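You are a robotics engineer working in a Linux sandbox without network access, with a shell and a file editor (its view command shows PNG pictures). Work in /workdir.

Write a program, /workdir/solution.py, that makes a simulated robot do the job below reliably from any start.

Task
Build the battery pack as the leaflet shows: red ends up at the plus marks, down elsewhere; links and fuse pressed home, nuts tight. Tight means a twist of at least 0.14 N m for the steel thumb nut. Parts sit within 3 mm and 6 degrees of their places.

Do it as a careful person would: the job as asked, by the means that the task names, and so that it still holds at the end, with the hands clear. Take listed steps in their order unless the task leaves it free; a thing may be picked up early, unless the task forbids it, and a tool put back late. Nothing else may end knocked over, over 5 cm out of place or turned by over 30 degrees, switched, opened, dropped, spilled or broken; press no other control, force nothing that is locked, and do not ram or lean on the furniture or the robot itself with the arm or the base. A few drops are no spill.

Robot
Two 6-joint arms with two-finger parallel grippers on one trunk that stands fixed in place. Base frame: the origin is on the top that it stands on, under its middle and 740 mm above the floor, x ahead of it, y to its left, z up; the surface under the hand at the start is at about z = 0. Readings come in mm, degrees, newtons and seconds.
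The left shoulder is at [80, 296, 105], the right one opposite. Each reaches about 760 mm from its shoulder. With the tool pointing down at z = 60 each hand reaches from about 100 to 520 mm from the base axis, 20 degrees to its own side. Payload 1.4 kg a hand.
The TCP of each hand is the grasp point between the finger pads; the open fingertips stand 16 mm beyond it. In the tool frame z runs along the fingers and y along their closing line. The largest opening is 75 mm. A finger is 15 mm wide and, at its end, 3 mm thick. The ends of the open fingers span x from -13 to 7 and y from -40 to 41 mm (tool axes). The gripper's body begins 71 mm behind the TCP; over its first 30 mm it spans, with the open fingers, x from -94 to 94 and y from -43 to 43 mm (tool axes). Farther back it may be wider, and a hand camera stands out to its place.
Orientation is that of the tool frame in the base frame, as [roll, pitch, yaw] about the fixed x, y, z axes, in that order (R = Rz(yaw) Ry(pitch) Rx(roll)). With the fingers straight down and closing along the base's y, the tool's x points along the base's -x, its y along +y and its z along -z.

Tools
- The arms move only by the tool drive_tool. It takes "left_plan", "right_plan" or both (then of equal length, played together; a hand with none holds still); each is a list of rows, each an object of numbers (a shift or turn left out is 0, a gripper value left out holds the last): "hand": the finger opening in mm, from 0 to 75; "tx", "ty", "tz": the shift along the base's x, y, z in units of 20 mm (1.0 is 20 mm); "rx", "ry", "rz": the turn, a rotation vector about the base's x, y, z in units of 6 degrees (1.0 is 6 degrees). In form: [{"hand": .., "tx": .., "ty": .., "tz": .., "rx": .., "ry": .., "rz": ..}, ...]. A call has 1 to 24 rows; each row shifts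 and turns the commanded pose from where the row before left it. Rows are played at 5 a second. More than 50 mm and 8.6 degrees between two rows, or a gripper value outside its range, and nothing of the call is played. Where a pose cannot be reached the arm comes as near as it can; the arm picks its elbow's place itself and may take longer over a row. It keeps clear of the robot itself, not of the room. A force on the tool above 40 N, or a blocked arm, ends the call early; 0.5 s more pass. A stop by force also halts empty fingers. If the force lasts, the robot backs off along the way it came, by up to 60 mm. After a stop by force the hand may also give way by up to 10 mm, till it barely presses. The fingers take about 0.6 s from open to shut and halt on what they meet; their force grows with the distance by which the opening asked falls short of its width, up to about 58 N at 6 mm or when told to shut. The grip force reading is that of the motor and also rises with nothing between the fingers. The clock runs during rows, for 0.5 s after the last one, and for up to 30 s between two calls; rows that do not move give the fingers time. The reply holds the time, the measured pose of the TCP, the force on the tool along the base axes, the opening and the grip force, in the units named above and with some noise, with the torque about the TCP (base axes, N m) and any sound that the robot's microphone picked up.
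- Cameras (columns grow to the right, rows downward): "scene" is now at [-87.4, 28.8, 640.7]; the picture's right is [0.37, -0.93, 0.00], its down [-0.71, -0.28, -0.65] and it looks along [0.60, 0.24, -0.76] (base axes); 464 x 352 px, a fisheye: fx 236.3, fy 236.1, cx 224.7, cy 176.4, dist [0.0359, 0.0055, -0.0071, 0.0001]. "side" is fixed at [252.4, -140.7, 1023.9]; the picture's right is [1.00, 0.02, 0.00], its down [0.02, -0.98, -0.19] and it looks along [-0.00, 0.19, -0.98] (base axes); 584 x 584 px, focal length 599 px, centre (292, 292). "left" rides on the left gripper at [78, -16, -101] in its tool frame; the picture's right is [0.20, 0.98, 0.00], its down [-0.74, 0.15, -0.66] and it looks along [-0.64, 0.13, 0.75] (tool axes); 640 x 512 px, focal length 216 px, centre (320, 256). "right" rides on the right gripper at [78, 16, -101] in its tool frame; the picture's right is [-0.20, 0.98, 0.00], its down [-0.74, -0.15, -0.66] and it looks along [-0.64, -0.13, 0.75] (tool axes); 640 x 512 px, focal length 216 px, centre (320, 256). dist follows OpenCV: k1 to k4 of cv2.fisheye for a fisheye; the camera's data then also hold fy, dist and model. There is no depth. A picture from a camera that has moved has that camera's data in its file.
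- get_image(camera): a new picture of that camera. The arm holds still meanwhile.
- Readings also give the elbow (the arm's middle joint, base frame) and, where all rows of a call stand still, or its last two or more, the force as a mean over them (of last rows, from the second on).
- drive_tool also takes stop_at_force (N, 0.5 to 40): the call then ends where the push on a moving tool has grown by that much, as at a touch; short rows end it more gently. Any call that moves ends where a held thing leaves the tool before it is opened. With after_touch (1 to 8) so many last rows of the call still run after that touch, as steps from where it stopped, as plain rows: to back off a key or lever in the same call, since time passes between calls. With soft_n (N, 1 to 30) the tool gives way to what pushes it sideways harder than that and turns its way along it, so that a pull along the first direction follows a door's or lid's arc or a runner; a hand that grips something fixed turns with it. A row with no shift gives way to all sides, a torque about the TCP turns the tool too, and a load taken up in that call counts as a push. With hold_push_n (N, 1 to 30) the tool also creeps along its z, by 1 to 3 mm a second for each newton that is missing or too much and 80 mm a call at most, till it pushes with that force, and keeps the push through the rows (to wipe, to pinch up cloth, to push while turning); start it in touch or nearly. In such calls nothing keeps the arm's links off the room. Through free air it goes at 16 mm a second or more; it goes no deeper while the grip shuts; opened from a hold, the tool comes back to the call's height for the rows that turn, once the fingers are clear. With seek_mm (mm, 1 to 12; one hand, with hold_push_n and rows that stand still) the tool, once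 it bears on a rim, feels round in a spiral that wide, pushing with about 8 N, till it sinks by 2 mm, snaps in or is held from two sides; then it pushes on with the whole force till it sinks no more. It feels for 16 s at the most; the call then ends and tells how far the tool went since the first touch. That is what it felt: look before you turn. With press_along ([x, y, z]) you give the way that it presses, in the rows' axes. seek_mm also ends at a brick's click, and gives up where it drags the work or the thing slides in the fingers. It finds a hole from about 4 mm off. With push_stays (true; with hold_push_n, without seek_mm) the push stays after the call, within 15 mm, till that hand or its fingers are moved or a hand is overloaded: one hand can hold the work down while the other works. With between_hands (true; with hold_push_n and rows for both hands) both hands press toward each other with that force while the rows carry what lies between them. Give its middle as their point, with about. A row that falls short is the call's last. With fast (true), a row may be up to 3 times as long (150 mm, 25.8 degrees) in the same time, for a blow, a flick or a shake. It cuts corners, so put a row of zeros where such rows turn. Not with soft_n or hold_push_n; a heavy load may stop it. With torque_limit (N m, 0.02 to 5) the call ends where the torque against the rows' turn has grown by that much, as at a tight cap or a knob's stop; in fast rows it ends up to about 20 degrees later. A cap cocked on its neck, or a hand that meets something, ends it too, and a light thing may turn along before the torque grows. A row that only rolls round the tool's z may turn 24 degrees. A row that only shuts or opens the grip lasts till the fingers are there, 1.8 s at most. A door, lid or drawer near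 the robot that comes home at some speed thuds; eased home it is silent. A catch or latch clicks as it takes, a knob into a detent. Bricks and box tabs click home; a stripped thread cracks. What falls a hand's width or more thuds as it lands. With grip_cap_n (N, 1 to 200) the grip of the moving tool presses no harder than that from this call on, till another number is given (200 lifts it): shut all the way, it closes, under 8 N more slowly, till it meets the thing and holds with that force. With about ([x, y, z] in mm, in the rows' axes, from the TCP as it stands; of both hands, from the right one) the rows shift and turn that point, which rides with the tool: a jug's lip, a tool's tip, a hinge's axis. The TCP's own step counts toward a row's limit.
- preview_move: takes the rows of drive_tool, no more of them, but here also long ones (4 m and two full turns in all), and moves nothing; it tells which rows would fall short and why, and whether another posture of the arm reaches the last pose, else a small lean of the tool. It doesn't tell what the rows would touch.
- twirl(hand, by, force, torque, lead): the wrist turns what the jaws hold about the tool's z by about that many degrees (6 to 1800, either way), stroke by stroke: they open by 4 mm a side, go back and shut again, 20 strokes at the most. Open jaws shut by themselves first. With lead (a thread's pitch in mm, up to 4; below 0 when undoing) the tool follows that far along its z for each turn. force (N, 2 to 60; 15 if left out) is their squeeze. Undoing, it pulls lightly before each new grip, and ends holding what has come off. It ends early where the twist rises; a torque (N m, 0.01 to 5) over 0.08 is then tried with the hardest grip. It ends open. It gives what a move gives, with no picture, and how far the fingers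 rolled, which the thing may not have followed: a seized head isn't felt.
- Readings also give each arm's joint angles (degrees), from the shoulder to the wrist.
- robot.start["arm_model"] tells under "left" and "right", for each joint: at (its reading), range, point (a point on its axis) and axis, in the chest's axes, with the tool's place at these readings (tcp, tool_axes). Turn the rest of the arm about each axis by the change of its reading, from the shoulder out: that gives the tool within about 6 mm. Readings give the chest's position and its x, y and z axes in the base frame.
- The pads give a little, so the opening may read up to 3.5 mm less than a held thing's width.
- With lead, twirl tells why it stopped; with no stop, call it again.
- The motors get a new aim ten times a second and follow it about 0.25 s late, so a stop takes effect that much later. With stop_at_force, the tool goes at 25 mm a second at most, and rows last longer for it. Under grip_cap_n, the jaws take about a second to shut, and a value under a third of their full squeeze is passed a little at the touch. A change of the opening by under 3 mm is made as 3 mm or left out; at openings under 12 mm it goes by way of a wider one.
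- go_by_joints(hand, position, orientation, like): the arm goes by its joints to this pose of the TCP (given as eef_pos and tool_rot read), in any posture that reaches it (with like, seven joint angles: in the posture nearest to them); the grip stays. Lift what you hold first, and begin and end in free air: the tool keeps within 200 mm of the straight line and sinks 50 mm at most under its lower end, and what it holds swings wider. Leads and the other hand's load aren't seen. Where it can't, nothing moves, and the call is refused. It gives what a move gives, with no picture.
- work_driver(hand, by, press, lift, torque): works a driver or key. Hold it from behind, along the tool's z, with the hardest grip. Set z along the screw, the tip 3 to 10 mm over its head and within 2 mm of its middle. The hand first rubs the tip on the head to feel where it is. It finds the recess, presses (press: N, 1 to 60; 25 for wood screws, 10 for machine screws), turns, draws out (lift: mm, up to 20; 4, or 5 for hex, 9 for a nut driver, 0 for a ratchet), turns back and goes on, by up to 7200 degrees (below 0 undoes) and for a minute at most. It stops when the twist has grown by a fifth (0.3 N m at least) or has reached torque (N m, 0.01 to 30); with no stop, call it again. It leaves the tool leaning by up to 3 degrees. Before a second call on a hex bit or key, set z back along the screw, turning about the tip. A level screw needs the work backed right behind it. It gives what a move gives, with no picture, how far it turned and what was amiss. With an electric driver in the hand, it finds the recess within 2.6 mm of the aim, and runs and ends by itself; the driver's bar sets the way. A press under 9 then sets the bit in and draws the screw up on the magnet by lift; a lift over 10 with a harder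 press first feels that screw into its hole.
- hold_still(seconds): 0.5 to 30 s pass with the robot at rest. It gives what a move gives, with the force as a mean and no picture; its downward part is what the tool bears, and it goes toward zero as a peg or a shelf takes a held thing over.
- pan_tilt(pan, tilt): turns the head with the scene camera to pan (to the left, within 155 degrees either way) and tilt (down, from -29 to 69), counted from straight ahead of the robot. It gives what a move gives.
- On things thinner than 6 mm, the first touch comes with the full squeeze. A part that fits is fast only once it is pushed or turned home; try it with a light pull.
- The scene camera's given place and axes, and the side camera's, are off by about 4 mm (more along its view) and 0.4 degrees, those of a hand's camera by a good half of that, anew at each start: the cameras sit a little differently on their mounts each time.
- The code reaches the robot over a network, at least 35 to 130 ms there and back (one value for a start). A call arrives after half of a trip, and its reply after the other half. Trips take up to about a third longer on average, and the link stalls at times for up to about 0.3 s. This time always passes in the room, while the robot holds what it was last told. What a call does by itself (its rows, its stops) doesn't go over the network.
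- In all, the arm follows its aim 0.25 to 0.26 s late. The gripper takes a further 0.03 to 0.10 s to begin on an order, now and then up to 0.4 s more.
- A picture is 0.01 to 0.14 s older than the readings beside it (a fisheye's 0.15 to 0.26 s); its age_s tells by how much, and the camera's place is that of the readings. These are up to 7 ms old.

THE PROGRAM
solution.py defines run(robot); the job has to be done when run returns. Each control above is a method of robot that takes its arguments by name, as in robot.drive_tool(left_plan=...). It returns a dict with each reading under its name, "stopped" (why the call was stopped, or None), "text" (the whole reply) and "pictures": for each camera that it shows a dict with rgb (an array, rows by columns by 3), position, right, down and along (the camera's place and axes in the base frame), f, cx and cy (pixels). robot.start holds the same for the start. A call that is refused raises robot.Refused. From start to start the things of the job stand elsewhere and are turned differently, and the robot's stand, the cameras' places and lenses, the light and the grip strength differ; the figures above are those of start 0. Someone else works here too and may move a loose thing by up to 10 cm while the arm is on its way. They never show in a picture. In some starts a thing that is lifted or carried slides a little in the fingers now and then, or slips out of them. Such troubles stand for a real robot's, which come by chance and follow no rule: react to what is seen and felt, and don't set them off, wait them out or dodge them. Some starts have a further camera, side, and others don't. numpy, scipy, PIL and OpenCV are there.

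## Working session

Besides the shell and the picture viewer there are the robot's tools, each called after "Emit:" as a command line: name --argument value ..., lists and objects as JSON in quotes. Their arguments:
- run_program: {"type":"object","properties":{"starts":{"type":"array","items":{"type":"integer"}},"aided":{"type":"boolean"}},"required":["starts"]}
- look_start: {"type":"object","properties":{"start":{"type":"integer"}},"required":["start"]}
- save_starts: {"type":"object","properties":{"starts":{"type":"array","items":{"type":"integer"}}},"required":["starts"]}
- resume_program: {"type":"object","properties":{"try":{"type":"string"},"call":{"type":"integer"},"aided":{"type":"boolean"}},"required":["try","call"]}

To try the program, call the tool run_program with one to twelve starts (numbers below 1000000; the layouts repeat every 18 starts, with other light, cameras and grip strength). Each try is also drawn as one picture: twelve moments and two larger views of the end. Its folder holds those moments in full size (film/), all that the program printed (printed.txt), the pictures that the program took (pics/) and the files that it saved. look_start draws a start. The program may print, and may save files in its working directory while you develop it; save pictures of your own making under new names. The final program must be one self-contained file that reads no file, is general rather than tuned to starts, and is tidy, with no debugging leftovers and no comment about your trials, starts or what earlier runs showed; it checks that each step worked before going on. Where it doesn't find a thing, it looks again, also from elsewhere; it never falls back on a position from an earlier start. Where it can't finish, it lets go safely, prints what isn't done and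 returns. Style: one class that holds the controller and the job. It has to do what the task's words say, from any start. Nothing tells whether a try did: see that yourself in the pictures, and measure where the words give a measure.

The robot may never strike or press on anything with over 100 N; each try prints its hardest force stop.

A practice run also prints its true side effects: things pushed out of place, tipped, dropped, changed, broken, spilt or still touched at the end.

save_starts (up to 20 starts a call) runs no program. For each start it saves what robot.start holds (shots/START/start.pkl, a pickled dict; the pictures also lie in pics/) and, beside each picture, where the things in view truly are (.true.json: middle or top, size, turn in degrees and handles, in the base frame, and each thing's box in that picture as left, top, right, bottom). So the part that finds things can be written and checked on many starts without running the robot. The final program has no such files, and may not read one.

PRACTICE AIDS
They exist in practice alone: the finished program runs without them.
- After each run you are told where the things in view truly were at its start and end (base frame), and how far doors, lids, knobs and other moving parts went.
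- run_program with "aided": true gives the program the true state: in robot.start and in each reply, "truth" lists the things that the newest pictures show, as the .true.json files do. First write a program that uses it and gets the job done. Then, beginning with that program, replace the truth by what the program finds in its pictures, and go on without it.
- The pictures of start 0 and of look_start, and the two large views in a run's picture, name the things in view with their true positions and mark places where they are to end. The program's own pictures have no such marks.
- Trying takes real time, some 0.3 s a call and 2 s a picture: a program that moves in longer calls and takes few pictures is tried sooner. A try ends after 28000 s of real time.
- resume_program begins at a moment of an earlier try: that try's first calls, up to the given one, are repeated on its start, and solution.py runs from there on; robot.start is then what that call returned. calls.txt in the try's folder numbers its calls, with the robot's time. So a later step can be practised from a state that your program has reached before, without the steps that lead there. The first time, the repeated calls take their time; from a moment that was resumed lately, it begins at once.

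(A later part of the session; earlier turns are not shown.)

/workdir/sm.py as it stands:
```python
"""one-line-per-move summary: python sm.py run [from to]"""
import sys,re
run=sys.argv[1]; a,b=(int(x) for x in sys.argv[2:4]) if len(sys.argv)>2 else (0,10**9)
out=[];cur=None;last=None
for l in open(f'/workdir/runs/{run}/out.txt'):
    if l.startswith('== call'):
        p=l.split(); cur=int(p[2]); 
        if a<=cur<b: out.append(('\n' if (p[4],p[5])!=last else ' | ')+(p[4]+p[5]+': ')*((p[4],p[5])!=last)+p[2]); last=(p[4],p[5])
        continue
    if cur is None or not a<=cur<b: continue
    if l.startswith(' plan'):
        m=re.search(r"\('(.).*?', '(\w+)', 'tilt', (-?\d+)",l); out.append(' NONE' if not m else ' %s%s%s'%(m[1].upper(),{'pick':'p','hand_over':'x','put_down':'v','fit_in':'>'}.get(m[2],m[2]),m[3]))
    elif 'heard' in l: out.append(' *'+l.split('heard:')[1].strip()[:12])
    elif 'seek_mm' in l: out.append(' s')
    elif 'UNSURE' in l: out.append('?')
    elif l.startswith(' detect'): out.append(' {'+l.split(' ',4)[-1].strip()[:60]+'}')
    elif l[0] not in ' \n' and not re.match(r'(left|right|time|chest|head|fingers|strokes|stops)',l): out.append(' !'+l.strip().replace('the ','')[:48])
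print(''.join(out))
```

Emit:
run_program --starts '[108,109,110,111,112,113,115,116,117,122,123,124]' --aided true

```text
start 108: the program ran to its end; ended at 1984 s after 1393 calls; force stops 0; side effects: none; picture: runs/031_start108/film.png
truly, at the start (base frame, mm): light blue lithium cell middle [248.0, 354.0, 9.0], turned 0.0 degrees; light blue lithium cell middle [297.0, 353.0, 9.0], turned 0.0 degrees; light blue lithium cell middle [205.0, 243.0, 33.0], turned 61.0 degrees; light blue lithium cell middle [243.0, 194.0, 43.0], turned -179.0 degrees; light blue lithium cell middle [452.0, 193.0, 43.0], turned 124.0 degrees; light blue lithium cell middle [402.0, 182.0, 43.0], turned 166.0 degrees; light blue lithium cell middle [469.0, 86.0, 33.0], turned 169.0 degrees; light blue lithium cell middle [404.0, 223.0, 43.0], turned -90.0 degrees; white cell holder middle [253.0, 40.0, 22.0], turned -90.0 degrees; black spacer middle [472.0, -139.0, 7.0], turned 28.0 degrees; black spacer middle [454.0, -166.0, 17.0], turned -126.0 degrees; protection board middle [426.0, -39.0, 23.0], turned 93.0 degrees; orange link middle [320.0, -187.0, 17.0], turned 177.0 degrees; orange link middle [365.0, -279.0, 7.0], turned 170.0 degrees; orange link middle [78.0, -96.0, 7.0], turned -86.0 degrees; orange link middle [126.0, -213.0, 7.0], turned 177.0 degrees
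truly, at the end (base frame, mm): light blue lithium cell middle [363.0, 26.0, 50.0], turned -13.0 degrees; light blue lithium cell middle [326.0, -2.0, 50.0], turned -163.0 degrees; light blue lithium cell middle [327.0, 54.0, 50.0], turned -107.0 degrees; light blue lithium cell middle [327.0, 82.0, 50.0], turned 166.0 degrees; light blue lithium cell middle [362.0, -2.0, 50.0], turned 108.0 degrees; light blue lithium cell middle [363.0, 53.0, 50.0], turned 134.0 degrees; light blue lithium cell middle [364.0, 82.0, 50.0], turned -171.0 degrees; light blue lithium cell middle [327.0, 26.0, 50.0], turned -121.0 degrees; white cell holder middle [345.0, 40.0, 78.0], turned -91.0 degrees; black spacer middle [346.0, 112.0, 89.0], turned 89.0 degrees; black spacer middle [344.0, -32.0, 89.0], turned -95.0 degrees; protection board middle [345.0, 40.0, 103.0], turned -91.0 degrees; orange link middle [345.0, 82.0, 84.0], turned -91.0 degrees; orange link middle [344.0, -2.0, 84.0], turned 89.0 degrees; orange link middle [344.0, 54.0, 84.0], turned 89.0 degrees; orange link middle [345.0, 26.0, 84.0], turned -91.0 degrees
calls 1393 pics 403 sim 1984 cpu 271 wait 3109

start 109: the program ran to its end; ended at 2125 s after 1390 calls; force stops 0; side effects: none; picture: runs/031_start109/film.png
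truly, at the start (base frame, mm): light blue lithium cell middle [274.0, 126.0, 43.0], turned 48.0 degrees; light blue lithium cell middle [416.0, 225.0, 33.0], turned 57.0 degrees; light blue lithium cell middle [244.0, 277.0, 33.0], turned 98.0 degrees; light blue lithium cell middle [235.0, 143.0, 43.0], turned -4.0 degrees; light blue lithium cell middle [308.0, 217.0, 43.0], turned -90.0 degrees; light blue lithium cell middle [421.0, 112.0, 33.0], turned -39.0 degrees; light blue lithium cell middle [382.0, 131.0, 43.0], turned 67.0 degrees; light blue lithium cell middle [364.0, 95.0, 43.0], turned -178.0 degrees; white cell holder middle [203.0, -10.0, 22.0], turned -90.0 degrees; black spacer middle [364.0, -185.0, 17.0], turned -90.0 degrees; black spacer middle [327.0, -210.0, 17.0], turned -135.0 degrees; protection board middle [375.0, -10.0, 25.0], turned -90.0 degrees; orange link middle [155.0, -148.0, 13.0], turned -180.0 degrees; orange link middle [338.0, -300.0, 12.0], turned -110.0 degrees; orange link middle [276.0, -323.0, 7.0], turned -56.0 degrees; orange link middle [145.0, -258.0, 12.0], turned -177.0 degrees
truly, at the end (base frame, mm): light blue lithium cell middle [276.0, 33.0, 50.0], turned 19.0 degrees; light blue lithium cell middle [312.0, -23.0, 50.0], turned 122.0 degrees; light blue lithium cell middle [276.0, -51.0, 50.0], turned -66.0 degrees; light blue lithium cell middle [312.0, -51.0, 50.0], turned -33.0 degrees; light blue lithium cell middle [312.0, 33.0, 50.0], turned -62.0 degrees; light blue lithium cell middle [276.0, 5.0, 50.0], turned 40.0 degrees; light blue lithium cell middle [312.0, 5.0, 50.0], turned 52.0 degrees; light blue lithium cell middle [276.0, -23.0, 50.0], turned 151.0 degrees; white cell holder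 middle [294.0, -9.0, 78.0], turned -90.0 degrees; black spacer middle [295.0, 63.0, 89.0], turned -95.0 degrees; black spacer middle [295.0, -81.0, 89.0], turned -104.0 degrees; protection board middle [295.0, -9.0, 103.0], turned -90.0 degrees; orange link middle [294.0, -23.0, 84.0], turned -90.0 degrees; orange link middle [294.0, 5.0, 84.0], turned -90.0 degrees; orange link middle [294.0, 33.0, 84.0], turned -90.0 degrees; orange link middle [294.0, -51.0, 84.0], turned 90.0 degrees
calls 1390 pics 430 sim 2125 cpu 250 wait 3483

start 110: the program ran to its end; ended at 2283 s after 1462 calls; force stops 0; side effects: none; picture: runs/031_start110/film.png
truly, at the start (base frame, mm): light blue lithium cell middle [157.0, 216.0, 33.0], turned -172.0 degrees; light blue lithium cell middle [324.0, 229.0, 33.0], turned -121.0 degrees; light blue lithium cell middle [168.0, 168.0, 43.0], turned 29.0 degrees; light blue lithium cell middle [174.0, 82.0, 43.0], turned 89.0 degrees; light blue lithium cell middle [431.0, 139.0, 33.0], turned -92.0 degrees; light blue lithium cell middle [321.0, 72.0, 43.0], turned 80.0 degrees; light blue lithium cell middle [388.0, 151.0, 43.0], turned 17.0 degrees; light blue lithium cell middle [428.0, 102.0, 33.0], turned -71.0 degrees; white cell holder middle [203.0, -60.0, 22.0], turned -90.0 degrees; black spacer middle [433.0, -19.0, 7.0], turned -38.0 degrees; black spacer middle [366.0, 50.0, 17.0], turned -167.0 degrees; protection board middle [375.0, -60.0, 25.0], turned -90.0 degrees; orange link middle [66.0, -164.0, 7.0], turned 28.0 degrees; orange link middle [334.0, -383.0, 7.0], turned 177.0 degrees; orange link middle [239.0, -188.0, 17.0], turned -24.0 degrees; orange link middle [152.0, -365.0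, 7.0], turned 112.0 degrees
truly, at the end (base frame, mm): light blue lithium cell middle [313.0, -17.0, 50.0], turned -26.0 degrees; light blue lithium cell middle [277.0, -101.0, 50.0], turned -121.0 degrees; light blue lithium cell middle [312.0, -101.0, 50.0], turned 0.0 degrees; light blue lithium cell middle [277.0, -73.0, 50.0], turned 58.0 degrees; light blue lithium cell middle [313.0, -73.0, 50.0], turned 139.0 degrees; light blue lithium cell middle [313.0, -45.0, 50.0], turned 63.0 degrees; light blue lithium cell middle [277.0, -17.0, 50.0], turned -43.0 degrees; light blue lithium cell middle [277.0, -45.0, 50.0], turned 145.0 degrees; white cell holder middle [295.0, -59.0, 78.0], turned -90.0 degrees; black spacer middle [294.0, -131.0, 89.0], turned -68.0 degrees; black spacer middle [295.0, 13.0, 89.0], turned -167.0 degrees; protection board middle [295.0, -59.0, 103.0], turned -90.0 degrees; orange link middle [294.0, -73.0, 84.0], turned 89.0 degrees; orange link middle [295.0, -17.0, 84.0], turned -91.0 degrees; orange link middle [295.0, -45.0, 84.0], turned -90.0 degrees; orange link middle [294.0, -101.0, 84.0], turned 89.0 degrees
calls 1462 pics 450 sim 2283 cpu 285 wait 3339

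start 111: the program ran to its end; ended at 2268 s after 1519 calls; force stops 0; side effects: none; picture: runs/031_start111/film.png
truly, at the start (base frame, mm): light blue lithium cell middle [224.0, 8.0, 43.0], turned -4.0 degrees; light blue lithium cell middle [312.0, 23.0, 43.0], turned 38.0 degrees; light blue lithium cell middle [222.0, 91.0, 43.0], turned -134.0 degrees; light blue lithium cell middle [241.0, -27.0, 43.0], turned 45.0 degrees; light blue lithium cell middle [358.0, 67.0, 43.0], turned -90.0 degrees; light blue lithium cell middle [333.0, -46.0, 43.0], turned 89.0 degrees; light blue lithium cell middle [367.0, -40.0, 43.0], turned 41.0 degrees; light blue lithium cell middle [443.0, 2.0, 43.0], turned -172.0 degrees; white cell holder middle [253.0, -160.0, 22.0], turned -90.0 degrees; black spacer middle [468.0, -295.0, 7.0], turned -77.0 degrees; black spacer middle [387.0, -373.0, 17.0], turned 79.0 degrees; protection board middle [460.0, -117.0, 16.0], turned -89.0 degrees; orange link middle [287.0, -299.0, 17.0], turned -51.0 degrees; orange link middle [338.0, -440.0, 7.0], turned -93.0 degrees; orange link middle [149.0, -334.0, 7.0], turned 148.0 degrees; orange link middle [217.0, -532.0, 7.0], turned -130.0 degrees
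truly, at the end (base frame, mm): light blue lithium cell middle [326.0, -117.0, 50.0], turned -17.0 degrees; light blue lithium cell middle [362.0, -117.0, 50.0], turned -21.0 degrees; light blue lithium cell middle [327.0, -201.0, 50.0], turned -4.0 degrees; light blue lithium cell middle [327.0, -173.0, 50.0], turned 31.0 degrees; light blue lithium cell middle [327.0, -145.0, 50.0], turned 92.0 degrees; light blue lithium cell middle [363.0, -201.0, 50.0], turned 104.0 degrees; light blue lithium cell middle [362.0, -145.0, 50.0], turned 26.0 degrees; light blue lithium cell middle [363.0, -173.0, 50.0], turned -139.0 degrees; white cell holder middle [345.0, -159.0, 78.0], turned -89.0 degrees; black spacer middle [345.0, -87.0, 89.0], turned -47.0 degrees; black spacer middle [346.0, -231.0, 89.0], turned 108.0 degrees; protection board middle [345.0, -160.0, 103.0], turned -90.0 degrees; orange link middle [345.0, -173.0, 84.0], turned 88.0 degrees; orange link middle [345.0, -145.0, 84.0], turned 91.0 degrees; orange link middle [345.0, -117.0, 84.0], turned 91.0 degrees; orange link middle [345.0, -201.0, 84.0], turned 90.0 degrees
calls 1519 pics 476 sim 2268 cpu 294 wait 3677

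start 112: the program ran to its end; ended at 1929 s after 1361 calls; force stops 0; side effects: none; picture: runs/031_start112/film.png
truly, at the start (base frame, mm): light blue lithium cell middle [227.0, 229.0, 43.0], turned 35.0 degrees; light blue lithium cell middle [175.0, 186.0, 9.0], turned -90.0 degrees; light blue lithium cell middle [201.0, 297.0, 9.0], turned 23.0 degrees; light blue lithium cell middle [358.0, 255.0, 43.0], turned 172.0 degrees; light blue lithium cell middle [469.0, 177.0, 33.0], turned -169.0 degrees; light blue lithium cell middle [427.0, 123.0, 43.0], turned -159.0 degrees; light blue lithium cell middle [448.0, -123.0, 43.0], turned -46.0 degrees; light blue lithium cell middle [478.0, 124.0, 33.0], turned 174.0 degrees; white cell holder middle [253.0, -10.0, 22.0], turned -90.0 degrees; black spacer middle [476.0, 34.0, 7.0], turned -177.0 degrees; black spacer middle [453.0, -228.0, 17.0], turned 126.0 degrees; protection board middle [425.0, -10.0, 25.0], turned -90.0 degrees; orange link middle [194.0, -186.0, 12.0], turned 180.0 degrees; orange link middle [343.0, -302.0, 9.0], turned -75.0 degrees; orange link middle [318.0, -205.0, 17.0], turned -174.0 degrees; orange link middle [200.0, -269.0, 12.0], turned 180.0 degrees
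truly, at the end (base frame, mm): light blue lithium cell middle [363.0, -51.0, 50.0], turned -28.0 degrees; light blue lithium cell middle [363.0, 32.0, 50.0], turned -98.0 degrees; light blue lithium cell middle [363.0, -23.0, 50.0], turned 124.0 degrees; light blue lithium cell middle [327.0, -51.0, 50.0], turned -111.0 degrees; light blue lithium cell middle [363.0, 5.0, 50.0], turned 145.0 degrees; light blue lithium cell middle [327.0, 33.0, 50.0], turned -160.0 degrees; light blue lithium cell middle [327.0, -24.0, 50.0], turned -33.0 degrees; light blue lithium cell middle [328.0, 5.0, 50.0], turned -127.0 degrees; white cell holder middle [345.0, -10.0, 78.0], turned -90.0 degrees; black spacer middle [346.0, 62.0, 89.0], turned -140.0 degrees; black spacer middle [345.0, -82.0, 89.0], turned 156.0 degrees; protection board middle [346.0, -9.0, 103.0], turned -90.0 degrees; orange link middle [345.0, -52.0, 84.0], turned 89.0 degrees; orange link middle [346.0, 32.0, 84.0], turned -90.0 degrees; orange link middle [346.0, 4.0, 84.0], turned -91.0 degrees; orange link middle [345.0, -24.0, 84.0], turned 90.0 degrees
calls 1361 pics 418 sim 1929 cpu 235 wait 3006

start 113: the program ran to its end; ended at 1974 s after 1395 calls; force stops 0; side effects: none; picture: runs/031_start113/film.png
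truly, at the start (base frame, mm): light blue lithium cell middle [238.0, 202.0, 43.0], turned 165.0 degrees; light blue lithium cell middle [185.0, 241.0, 43.0], turned -123.0 degrees; light blue lithium cell middle [151.0, 290.0, 33.0], turned 13.0 degrees; light blue lithium cell middle [374.0, 376.0, 33.0], turned -177.0 degrees; light blue lithium cell middle [283.0, 201.0, 43.0], turned -141.0 degrees; light blue lithium cell middle [429.0, 291.0, 33.0], turned -80.0 degrees; light blue lithium cell middle [359.0, 203.0, 43.0], turned -174.0 degrees; light blue lithium cell middle [416.0, 211.0, 33.0], turned 120.0 degrees; white cell holder middle [203.0, 90.0, 22.0], turned -90.0 degrees; black spacer middle [380.0, -38.0, 17.0], turned 179.0 degrees; black spacer middle [380.0, -121.0, 17.0], turned 62.0 degrees; protection board middle [375.0, 90.0, 25.0], turned -90.0 degrees; orange link middle [352.0, -252.0, 7.0], turned -10.0 degrees; orange link middle [68.0, -86.0, 7.0], turned -114.0 degrees; orange link middle [185.0, -73.0, 17.0], turned -69.0 degrees; orange link middle [246.0, -200.0, 9.0], turned -105.0 degrees
truly, at the end (base frame, mm): light blue lithium cell middle [313.0, 104.0, 50.0], turned 137.0 degrees; light blue lithium cell middle [314.0, 132.0, 50.0], turned 137.0 degrees; light blue lithium cell middle [277.0, 104.0, 50.0], turned -103.0 degrees; light blue lithium cell middle [277.0, 48.0, 50.0], turned -138.0 degrees; light blue lithium cell middle [277.0, 132.0, 50.0], turned -167.0 degrees; light blue lithium cell middle [313.0, 76.0, 50.0], turned 126.0 degrees; light blue lithium cell middle [277.0, 76.0, 50.0], turned 155.0 degrees; light blue lithium cell middle [313.0, 48.0, 50.0], turned 90.0 degrees; white cell holder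 middle [295.0, 90.0, 78.0], turned -91.0 degrees; black spacer middle [296.0, 161.0, 89.0], turned 159.0 degrees; black spacer middle [294.0, 17.0, 89.0], turned 91.0 degrees; protection board middle [295.0, 89.0, 103.0], turned -91.0 degrees; orange link middle [295.0, 104.0, 84.0], turned 90.0 degrees; orange link middle [295.0, 76.0, 84.0], turned -91.0 degrees; orange link middle [295.0, 48.0, 84.0], turned -91.0 degrees; orange link middle [296.0, 132.0, 84.0], turned 89.0 degrees
calls 1395 pics 409 sim 1974 cpu 236 wait 3046

start 115: the program ran to its end; ended at 3639 s after 2172 calls; force stops 0; side effects: none; picture: runs/031_start115/film.png
truly, at the start (base frame, mm): light blue lithium cell middle [286.0, 180.0, 33.0], turned -74.0 degrees; light blue lithium cell middle [266.0, 10.0, 43.0], turned 2.0 degrees; light blue lithium cell middle [172.0, 28.0, 43.0], turned -132.0 degrees; light blue lithium cell middle [222.0, 15.0, 43.0], turned -90.0 degrees; light blue lithium cell middle [308.0, 117.0, 43.0], turned -90.0 degrees; light blue lithium cell middle [400.0, 120.0, 43.0], turned 99.0 degrees; light blue lithium cell middle [396.0, 35.0, 43.0], turned -169.0 degrees; light blue lithium cell middle [310.0, 39.0, 43.0], turned -10.0 degrees; white cell holder middle [203.0, -110.0, 22.0], turned -90.0 degrees; black spacer middle [417.0, -310.0, 7.0], turned -151.0 degrees; black spacer middle [426.0, -125.0, 7.0], turned 38.0 degrees; protection board middle [375.0, -110.0, 25.0], turned -90.0 degrees; orange link middle [333.0, -353.0, 17.0], turned 22.0 degrees; orange link middle [238.0, -303.0, 17.0], turned -95.0 degrees; orange link middle [271.0, -429.0, 7.0], turned 168.0 degrees; steel thumb nut middle [284.0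, -222.0, 17.0], turned 102.0 degrees
truly, at the end (base frame, mm): light blue lithium cell middle [313.0, -68.0, 50.0], turned 133.0 degrees; light blue lithium cell middle [313.0, -97.0, 50.0], turned -13.0 degrees; light blue lithium cell middle [277.0, -124.0, 50.0], turned -163.0 degrees; light blue lithium cell middle [312.0, -152.0, 50.0], turned -119.0 degrees; light blue lithium cell middle [276.0, -152.0, 50.0], turned 12.0 degrees; light blue lithium cell middle [313.0, -124.0, 50.0], turned -71.0 degrees; light blue lithium cell middle [277.0, -96.0, 50.0], turned -87.0 degrees; light blue lithium cell middle [278.0, -68.0, 50.0], turned -12.0 degrees; white cell holder middle [295.0, -110.0, 78.0], turned -91.0 degrees; black spacer middle [297.0, -38.0, 89.0], turned -103.0 degrees; black spacer middle [295.0, -182.0, 89.0], turned 10.0 degrees; protection board middle [296.0, -110.0, 103.0], turned -91.0 degrees; orange link middle [294.0, -152.0, 84.0], turned 89.0 degrees; orange link middle [295.0, -96.0, 84.0], turned 89.0 degrees; orange link middle [296.0, -68.0, 84.0], turned -92.0 degrees; steel thumb nut middle [296.0, -38.0, 105.0], turned 89.0 degrees
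calls 2172 pics 730 sim 3639 cpu 435 wait 4134

start 116: the program ran to its end; ended at 1847 s after 1412 calls; force stops 0; side effects: none; picture: runs/031_start116/film.png
truly, at the start (base frame, mm): light blue lithium cell middle [213.0, 421.0, 33.0], turned 126.0 degrees; light blue lithium cell middle [254.0, 397.0, 43.0], turned -60.0 degrees; light blue lithium cell middle [298.0, 454.0, 9.0], turned -1.0 degrees; light blue lithium cell middle [372.0, 402.0, 43.0], turned -137.0 degrees; light blue lithium cell middle [407.0, 290.0, 43.0], turned 2.0 degrees; light blue lithium cell middle [448.0, 308.0, 43.0], turned 157.0 degrees; light blue lithium cell middle [342.0, 276.0, 43.0], turned 173.0 degrees; light blue lithium cell middle [476.0, 231.0, 33.0], turned -107.0 degrees; white cell holder middle [253.0, 140.0, 22.0], turned -90.0 degrees; black spacer middle [387.0, -70.0, 17.0], turned -176.0 degrees; black spacer middle [464.0, -85.0, 6.0], turned -89.0 degrees; protection board middle [425.0, 140.0, 25.0], turned -90.0 degrees; orange link middle [295.0, -45.0, 17.0], turned -60.0 degrees; orange link middle [314.0, -143.0, 7.0], turned -101.0 degrees; orange link middle [136.0, -64.0, 7.0], turned 112.0 degrees; orange link middle [177.0, -148.0, 7.0], turned 151.0 degrees
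truly, at the end (base frame, mm): light blue lithium cell middle [327.0, 182.0, 50.0], turned 36.0 degrees; light blue lithium cell middle [326.0, 98.0, 50.0], turned -179.0 degrees; light blue lithium cell middle [327.0, 154.0, 50.0], turned -57.0 degrees; light blue lithium cell middle [363.0, 181.0, 50.0], turned -57.0 degrees; light blue lithium cell middle [363.0, 153.0, 50.0], turned -28.0 degrees; light blue lithium cell middle [362.0, 97.0, 50.0], turned 127.0 degrees; light blue lithium cell middle [327.0, 126.0, 50.0], turned 144.0 degrees; light blue lithium cell middle [362.0, 125.0, 50.0], turned -119.0 degrees; white cell holder middle [345.0, 139.0, 78.0], turned -91.0 degrees; black spacer middle [345.0, 211.0, 89.0], turned -148.0 degrees; black spacer middle [344.0, 68.0, 89.0], turned 65.0 degrees; protection board middle [345.0, 139.0, 103.0], turned -90.0 degrees; orange link middle [344.0, 125.0, 84.0], turned -90.0 degrees; orange link middle [344.0, 97.0, 84.0], turned -91.0 degrees; orange link middle [345.0, 181.0, 84.0], turned -90.0 degrees; orange link middle [345.0, 153.0, 84.0], turned -91.0 degrees
calls 1412 pics 409 sim 1847 cpu 224 wait 2961

start 117: the program ran to its end; ended at 1944 s after 1325 calls; force stops 0; side effects: none; picture: runs/031_start117/film.png
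truly, at the start (base frame, mm): light blue lithium cell middle [324.0, 184.0, 43.0], turned -159.0 degrees; light blue lithium cell middle [228.0, 269.0, 43.0], turned 147.0 degrees; light blue lithium cell middle [404.0, 326.0, 33.0], turned -72.0 degrees; light blue lithium cell middle [224.0, 183.0, 43.0], turned 110.0 degrees; light blue lithium cell middle [477.0, 154.0, 33.0], turned 45.0 degrees; light blue lithium cell middle [365.0, 185.0, 43.0], turned -102.0 degrees; light blue lithium cell middle [450.0, 206.0, 43.0], turned -14.0 degrees; light blue lithium cell middle [472.0, -14.0, 33.0], turned 136.0 degrees; white cell holder middle [253.0, 40.0, 22.0], turned -90.0 degrees; black spacer middle [452.0, -186.0, 17.0], turned -57.0 degrees; black spacer middle [435.0, -135.0, 17.0], turned 33.0 degrees; protection board middle [425.0, 40.0, 25.0], turned -90.0 degrees; orange link middle [109.0, -61.0, 7.0], turned -40.0 degrees; orange link middle [121.0, -148.0, 7.0], turned 116.0 degrees; orange link middle [307.0, -75.0, 17.0], turned 102.0 degrees; orange link middle [247.0, -244.0, 13.0], turned -90.0 degrees
truly, at the end (base frame, mm): light blue lithium cell middle [327.0, 83.0, 50.0], turned 159.0 degrees; light blue lithium cell middle [327.0, -1.0, 50.0], turned 17.0 degrees; light blue lithium cell middle [363.0, 27.0, 50.0], turned 134.0 degrees; light blue lithium cell middle [363.0, 55.0, 50.0], turned 81.0 degrees; light blue lithium cell middle [327.0, 55.0, 50.0], turned 16.0 degrees; light blue lithium cell middle [327.0, 27.0, 50.0], turned -130.0 degrees; light blue lithium cell middle [363.0, -1.0, 50.0], turned -29.0 degrees; light blue lithium cell middle [363.0, 83.0, 50.0], turned 104.0 degrees; white cell holder middle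 [346.0, 41.0, 78.0], turned -90.0 degrees; black spacer middle [345.0, -31.0, 89.0], turned -27.0 degrees; black spacer middle [345.0, 113.0, 89.0], turned 106.0 degrees; protection board middle [346.0, 42.0, 103.0], turned -90.0 degrees; orange link middle [345.0, 55.0, 84.0], turned -90.0 degrees; orange link middle [345.0, 83.0, 84.0], turned -90.0 degrees; orange link middle [346.0, -1.0, 84.0], turned 90.0 degrees; orange link middle [345.0, 27.0, 84.0], turned -90.0 degrees
calls 1325 pics 396 sim 1944 cpu 238 wait 3271

start 122: the program ran to its end; ended at 1834 s after 1341 calls; force stops 0; side effects: none; picture: runs/031_start122/film.png
truly, at the start (base frame, mm): light blue lithium cell middle [220.0, 320.0, 43.0], turned 168.0 degrees; light blue lithium cell middle [349.0, 455.0, 9.0], turned -180.0 degrees; light blue lithium cell middle [443.0, 383.0, 43.0], turned -177.0 degrees; light blue lithium cell middle [370.0, 266.0, 43.0], turned 68.0 degrees; light blue lithium cell middle [478.0, 94.0, 33.0], turned 79.0 degrees; light blue lithium cell middle [470.0, 230.0, 33.0], turned 28.0 degrees; light blue lithium cell middle [487.0, 278.0, 15.0], turned 97.0 degrees; white cell holder middle [253.0, 140.0, 22.0], turned -90.0 degrees; black spacer middle [340.0, -23.0, 17.0], turned 127.0 degrees; black spacer middle [333.0, 284.0, 17.0], turned 0.0 degrees; protection board middle [425.0, 140.0, 25.0], turned -90.0 degrees; orange link middle [158.0, 40.0, 7.0], turned -144.0 degrees; orange link middle [393.0, -116.0, 17.0], turned 84.0 degrees; orange link middle [206.0, -62.0, 14.0], turned -180.0 degrees; orange link middle [92.0, -95.0, 7.0], turned 179.0 degrees; steel thumb nut middle [420.0, 3.0, 17.0], turned 167.0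 degrees
truly, at the end (base frame, mm): light blue lithium cell middle [327.0, 182.0, 50.0], turned 91.0 degrees; light blue lithium cell middle [327.0, 154.0, 50.0], turned -74.0 degrees; light blue lithium cell middle [362.0, 98.0, 50.0], turned -11.0 degrees; light blue lithium cell middle [327.0, 98.0, 50.0], turned -124.0 degrees; light blue lithium cell middle [327.0, 126.0, 50.0], turned 38.0 degrees; light blue lithium cell middle [363.0, 181.0, 50.0], turned -156.0 degrees; light blue lithium cell middle [363.0, 153.0, 50.0], turned -3.0 degrees; light blue lithium cell middle [363.0, 126.0, 50.0], turned 126.0 degrees; white cell holder middle [344.0, 139.0, 78.0], turned -91.0 degrees; black spacer middle [344.0, 67.0, 89.0], turned 94.0 degrees; black spacer middle [346.0, 211.0, 89.0], turned -16.0 degrees; protection board middle [345.0, 139.0, 103.0], turned -91.0 degrees; orange link middle [345.0, 125.0, 85.0], turned -90.0 degrees; orange link middle [345.0, 181.0, 84.0], turned -91.0 degrees; orange link middle [344.0, 97.0, 84.0], turned -91.0 degrees; orange link middle [344.0, 153.0, 84.0], turned -91.0 degrees
calls 1341 pics 383 sim 1834 cpu 194 wait 3236

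start 123: the program ran to its end; ended at 1910 s after 1260 calls; force stops 0; side effects: none; picture: runs/031_start123/film.png
truly, at the start (base frame, mm): light blue lithium cell middle [170.0, 212.0, 9.0], turned -90.0 degrees; light blue lithium cell middle [296.0, 297.0, 43.0], turned -80.0 degrees; light blue lithium cell middle [443.0, 283.0, 43.0], turned -126.0 degrees; light blue lithium cell middle [366.0, 324.0, 33.0], turned 139.0 degrees; light blue lithium cell middle [358.0, 267.0, 43.0], turned -90.0 degrees; light blue lithium cell middle [473.0, 2.0, 33.0], turned -73.0 degrees; light blue lithium cell middle [444.0, 237.0, 43.0], turned 81.0 degrees; light blue lithium cell middle [441.0, 193.0, 43.0], turned -140.0 degrees; white cell holder middle [253.0, 40.0, 22.0], turned -90.0 degrees; black spacer middle [431.0, -122.0, 17.0], turned 49.0 degrees; black spacer middle [403.0, 174.0, 17.0], turned -131.0 degrees; protection board middle [425.0, 40.0, 25.0], turned -90.0 degrees; orange link middle [164.0, -170.0, 7.0], turned -120.0 degrees; orange link middle [329.0, -271.0, 7.0], turned -5.0 degrees; orange link middle [280.0, -140.0, 17.0], turned -173.0 degrees; orange link middle [211.0, -249.0, 12.0], turned -116.0 degrees
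truly, at the end (base frame, mm): light blue lithium cell middle [363.0, 27.0, 50.0], turned -87.0 degrees; light blue lithium cell middle [327.0, 26.0, 50.0], turned -125.0 degrees; light blue lithium cell middle [327.0, 54.0, 50.0], turned 143.0 degrees; light blue lithium cell middle [327.0, -1.0, 50.0], turned -20.0 degrees; light blue lithium cell middle [327.0, 83.0, 50.0], turned -105.0 degrees; light blue lithium cell middle [363.0, 82.0, 50.0], turned -90.0 degrees; light blue lithium cell middle [363.0, 55.0, 50.0], turned 55.0 degrees; light blue lithium cell middle [363.0, -1.0, 50.0], turned -154.0 degrees; white cell holder middle [345.0, 40.0, 78.0], turned -91.0 degrees; black spacer middle [345.0, -32.0, 89.0], turned 65.0 degrees; black spacer middle [346.0, 112.0, 89.0], turned -147.0 degrees; protection board middle [346.0, 40.0, 103.0], turned -91.0 degrees; orange link middle [345.0, -2.0, 84.0], turned -91.0 degrees; orange link middle [346.0, 82.0, 84.0], turned -91.0 degrees; orange link middle [346.0, 54.0, 84.0], turned -90.0 degrees; orange link middle [345.0, 26.0, 84.0], turned -91.0 degrees
calls 1260 pics 382 sim 1910 cpu 286 wait 3176

start 124: the program ran to its end; ended at 2094 s after 1436 calls; force stops 0; side effects: none; picture: runs/031_start124/film.png
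truly, at the start (base frame, mm): light blue lithium cell middle [262.0, 198.0, 43.0], turned 98.0 degrees; light blue lithium cell middle [425.0, 197.0, 43.0], turned -177.0 degrees; light blue lithium cell middle [243.0, 72.0, 43.0], turned 176.0 degrees; light blue lithium cell middle [202.0, 210.0, 33.0], turned 52.0 degrees; light blue lithium cell middle [326.0, 79.0, 43.0], turned 131.0 degrees; light blue lithium cell middle [361.0, -201.0, 43.0], turned -13.0 degrees; light blue lithium cell middle [446.0, 162.0, 43.0], turned -23.0 degrees; light blue lithium cell middle [442.0, 125.0, 43.0], turned 73.0 degrees; white cell holder middle [253.0, -60.0, 22.0], turned -90.0 degrees; black spacer middle [398.0, -196.0, 17.0], turned -135.0 degrees; black spacer middle [436.0, -290.0, 17.0], turned 103.0 degrees; protection board middle [425.0, -60.0, 25.0], turned -90.0 degrees; orange link middle [232.0, -244.0, 17.0], turned -7.0 degrees; orange link middle [343.0, -400.0, 7.0], turned -149.0 degrees; orange link middle [288.0, -230.0, 17.0], turned -28.0 degrees; orange link middle [149.0, -271.0, 7.0], turned 15.0 degrees
truly, at the end (base frame, mm): light blue lithium cell middle [326.0, -101.0, 50.0], turned 23.0 degrees; light blue lithium cell middle [363.0, -18.0, 50.0], turned -34.0 degrees; light blue lithium cell middle [363.0, -102.0, 50.0], turned 145.0 degrees; light blue lithium cell middle [327.0, -45.0, 50.0], turned 22.0 degrees; light blue lithium cell middle [328.0, -18.0, 50.0], turned 116.0 degrees; light blue lithium cell middle [327.0, -74.0, 50.0], turned 15.0 degrees; light blue lithium cell middle [363.0, -74.0, 50.0], turned 67.0 degrees; light blue lithium cell middle [363.0, -46.0, 50.0], turned 42.0 degrees; white cell holder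 middle [345.0, -59.0, 78.0], turned -91.0 degrees; black spacer middle [344.0, -131.0, 89.0], turned -121.0 degrees; black spacer middle [346.0, 13.0, 89.0], turned 136.0 degrees; protection board middle [345.0, -59.0, 103.0], turned -91.0 degrees; orange link middle [346.0, -17.0, 84.0], turned -91.0 degrees; orange link middle [344.0, -101.0, 84.0], turned 89.0 degrees; orange link middle [345.0, -73.0, 84.0], turned 89.0 degrees; orange link middle [345.0, -45.0, 84.0], turned 89.0 degrees
calls 1436 pics 440 sim 2094 cpu 252 wait 3393
```

```bash
cd /workdir && for d in runs/031_*; do echo "$d snaps $(grep -c 'heard: snap' $d/out.txt) tight $(grep -c 'tight True' $d/out.txt) thud $(grep -c 'thud' $d/out.txt) | $(grep -v '^ ' $d/out.txt | grep -iE 'not done|built|Not ' | tail -2 | tr '\n' ' ')"; done; cat runs/031_start115/printed.txt | tail -5; cat seg.sh; cat devlog.py | head -80
```

```text
runs/031_start108 snaps 5 tight 2 thud 0 | Trying anew: the fuse is not seen as it was thought to lie. The battery pack is built. 
runs/031_start109 snaps 5 tight 2 thud 0 | Trying anew: the spacer is not seen as it was thought to lie. The battery pack is built. 
runs/031_start110 snaps 5 tight 2 thud 0 | Trying anew: the fuse is not seen as it was thought to lie. The battery pack is built. 
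runs/031_start111 snaps 5 tight 2 thud 0 | Trying anew: the board is not in the right hand. The battery pack is built. 
runs/031_start112 snaps 5 tight 2 thud 0 | The battery pack is built. 
runs/031_start113 snaps 5 tight 2 thud 0 | Trying anew: the nut is not in the left hand. The battery pack is built. 
runs/031_start115 snaps 4 tight 2 thud 0 | Not done: fuse. 
runs/031_start116 snaps 5 tight 2 thud 0 | The battery pack is built. 
runs/031_start117 snaps 5 tight 2 thud 0 | The battery pack is built. 
runs/031_start122 snaps 5 tight 2 thud 0 | Trying anew: the nut is not seen as it was thought to lie. The battery pack is built. 
runs/031_start123 snaps 5 tight 2 thud 0 | Trying anew: the fuse is not seen as it was thought to lie. The battery pack is built. 
runs/031_start124 snaps 5 tight 2 thud 0 | The battery pack is built. 
calls 2172 pics 730 sim 3639 cpu 435 wait 4134
#!/bin/bash
# seg.sh RUN call [n moves] [egrep -v pattern]
awk -v c="$2" -v n="${3:-1}" '/^== call/{if(on)k++; if($3==c)on=1} on&&k<n' /workdir/runs/$1/out.txt | grep -Ev "${4:-^  look.* sure|^   settle}" | sed 's/-0\.0\b/0/g; s/\b0\.0\b/0/g; s/np.float64//g; s/; the commanded pose is now the measured one//; s/^ *//' | cut -c1-${W:-150}
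import pickle,time,sys,os,contextlib,traceback
import numpy as np
class Tap:
    """wraps robot: counts calls, logs replies"""
    def __init__(s,robot): s._r=robot; s.start=robot.start; s.Refused=robot.Refused; s.n=0; s.t=0; s.npic=0; s.real=0
    def __getattr__(s,name):
        f=getattr(s._r,name)
        def call(**k):
            t=time.time(); r=f(**k); s.n+=1; s.real+=time.time()-t; s.t=r.get('time',s.t); s.npic+=name=='get_image'; s.last=r
            for line in r.get('text','').split('\n'):
                if (name!='get_image' or 'heard' in line) and line.strip() and not line.strip().startswith(('time','left_','right_','chest','head','left joints allow','right joints allow','stops so far','hardest press')): print('   [%d %s]'%(s.n,name),line[:330])
            return r
        return call
def pack(v):
    import copy
    v=copy.copy(v); v.image=v.image.astype(np.uint8); return v
def logged(fn):
    def run(robot):
        with open('out.txt','w',buffering=1) as f, contextlib.redirect_stdout(f):
            np.set_printoptions(suppress=True,precision=2,linewidth=200); tap=Tap(robot)
            try: fn(tap)
            except Exception: traceback.print_exc(file=f); print('CRASH',traceback.format_exc()[-300:],file=sys.__stdout__)
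        print('calls',tap.n,'pics',tap.npic,'sim %.0f cpu %.0f wait %.0f'%(tap.t,time.process_time(),tap.real))
    return run
```

```bash
cd /workdir
python sm.py 031_start115 | tail -45 | cut -c1-200
```

```text
cell4: 57 Rp10 | 68 R>10 s
cell3: 91 Rp10 | 111 R>9
cell2: 144 Rp10 | 161 R>10 s
cell1: 181 Rp20 | 197 R>20
cell4: 235 Lp10 | 256 Lv10 | 265 Lp10 | 277 Lv10 | 285 Lp10 | 300 Lx-89 | 323 R>20
cell3: 363 Lp0 | 379 Lx94 | 396 R>20
cell2: 414 Lp20 | 432 Lx103 | 452 R>20
cell1: 474 Lp-10 | 492 Lx96 | 519 R>20 s
holder1: 553 Rp10 | 570 R>10
link4: 598 Rp10 | 614 Rx49 | 636 L>20 *snap
link3: 651 Rp0 | 667 Rv0 | 676 Lp0 | 695 Lx-53 | 720 R>10 *snap
link2: 742 Rp0 | 759 Rv0 | 768 Lp0 | 790 Lx-61 | 812 R>10 *snap
link1: 845 Rp-10 | 859 Rv-10 | 867 Lp0 | 882 Lx-56 | 905 R>0 *snap
spacer2: 920 Rp20????? | 937 R>20
spacer1: 985 Rp20 | 1008 R>20
board1: 1040 Rp10 | 1051 R>10
nut2: 1067 Rp10 | 1082 R>10
nut1: 1202 Rp-20 | 1216 Rv-20 | 1231 Rp10 | 1248 R>10
fuse1: 1365 NONE !Trying anew: no way to handle fuse. {2s fu[-141 -156 6]0.73t} | 1371 NONE !Trying anew: no way to handle fuse. {2s fu[-141 -157 7]0.58t} {2s fu[-141 -156 7]0.61t}? {3s fu[-141 -156 8
```

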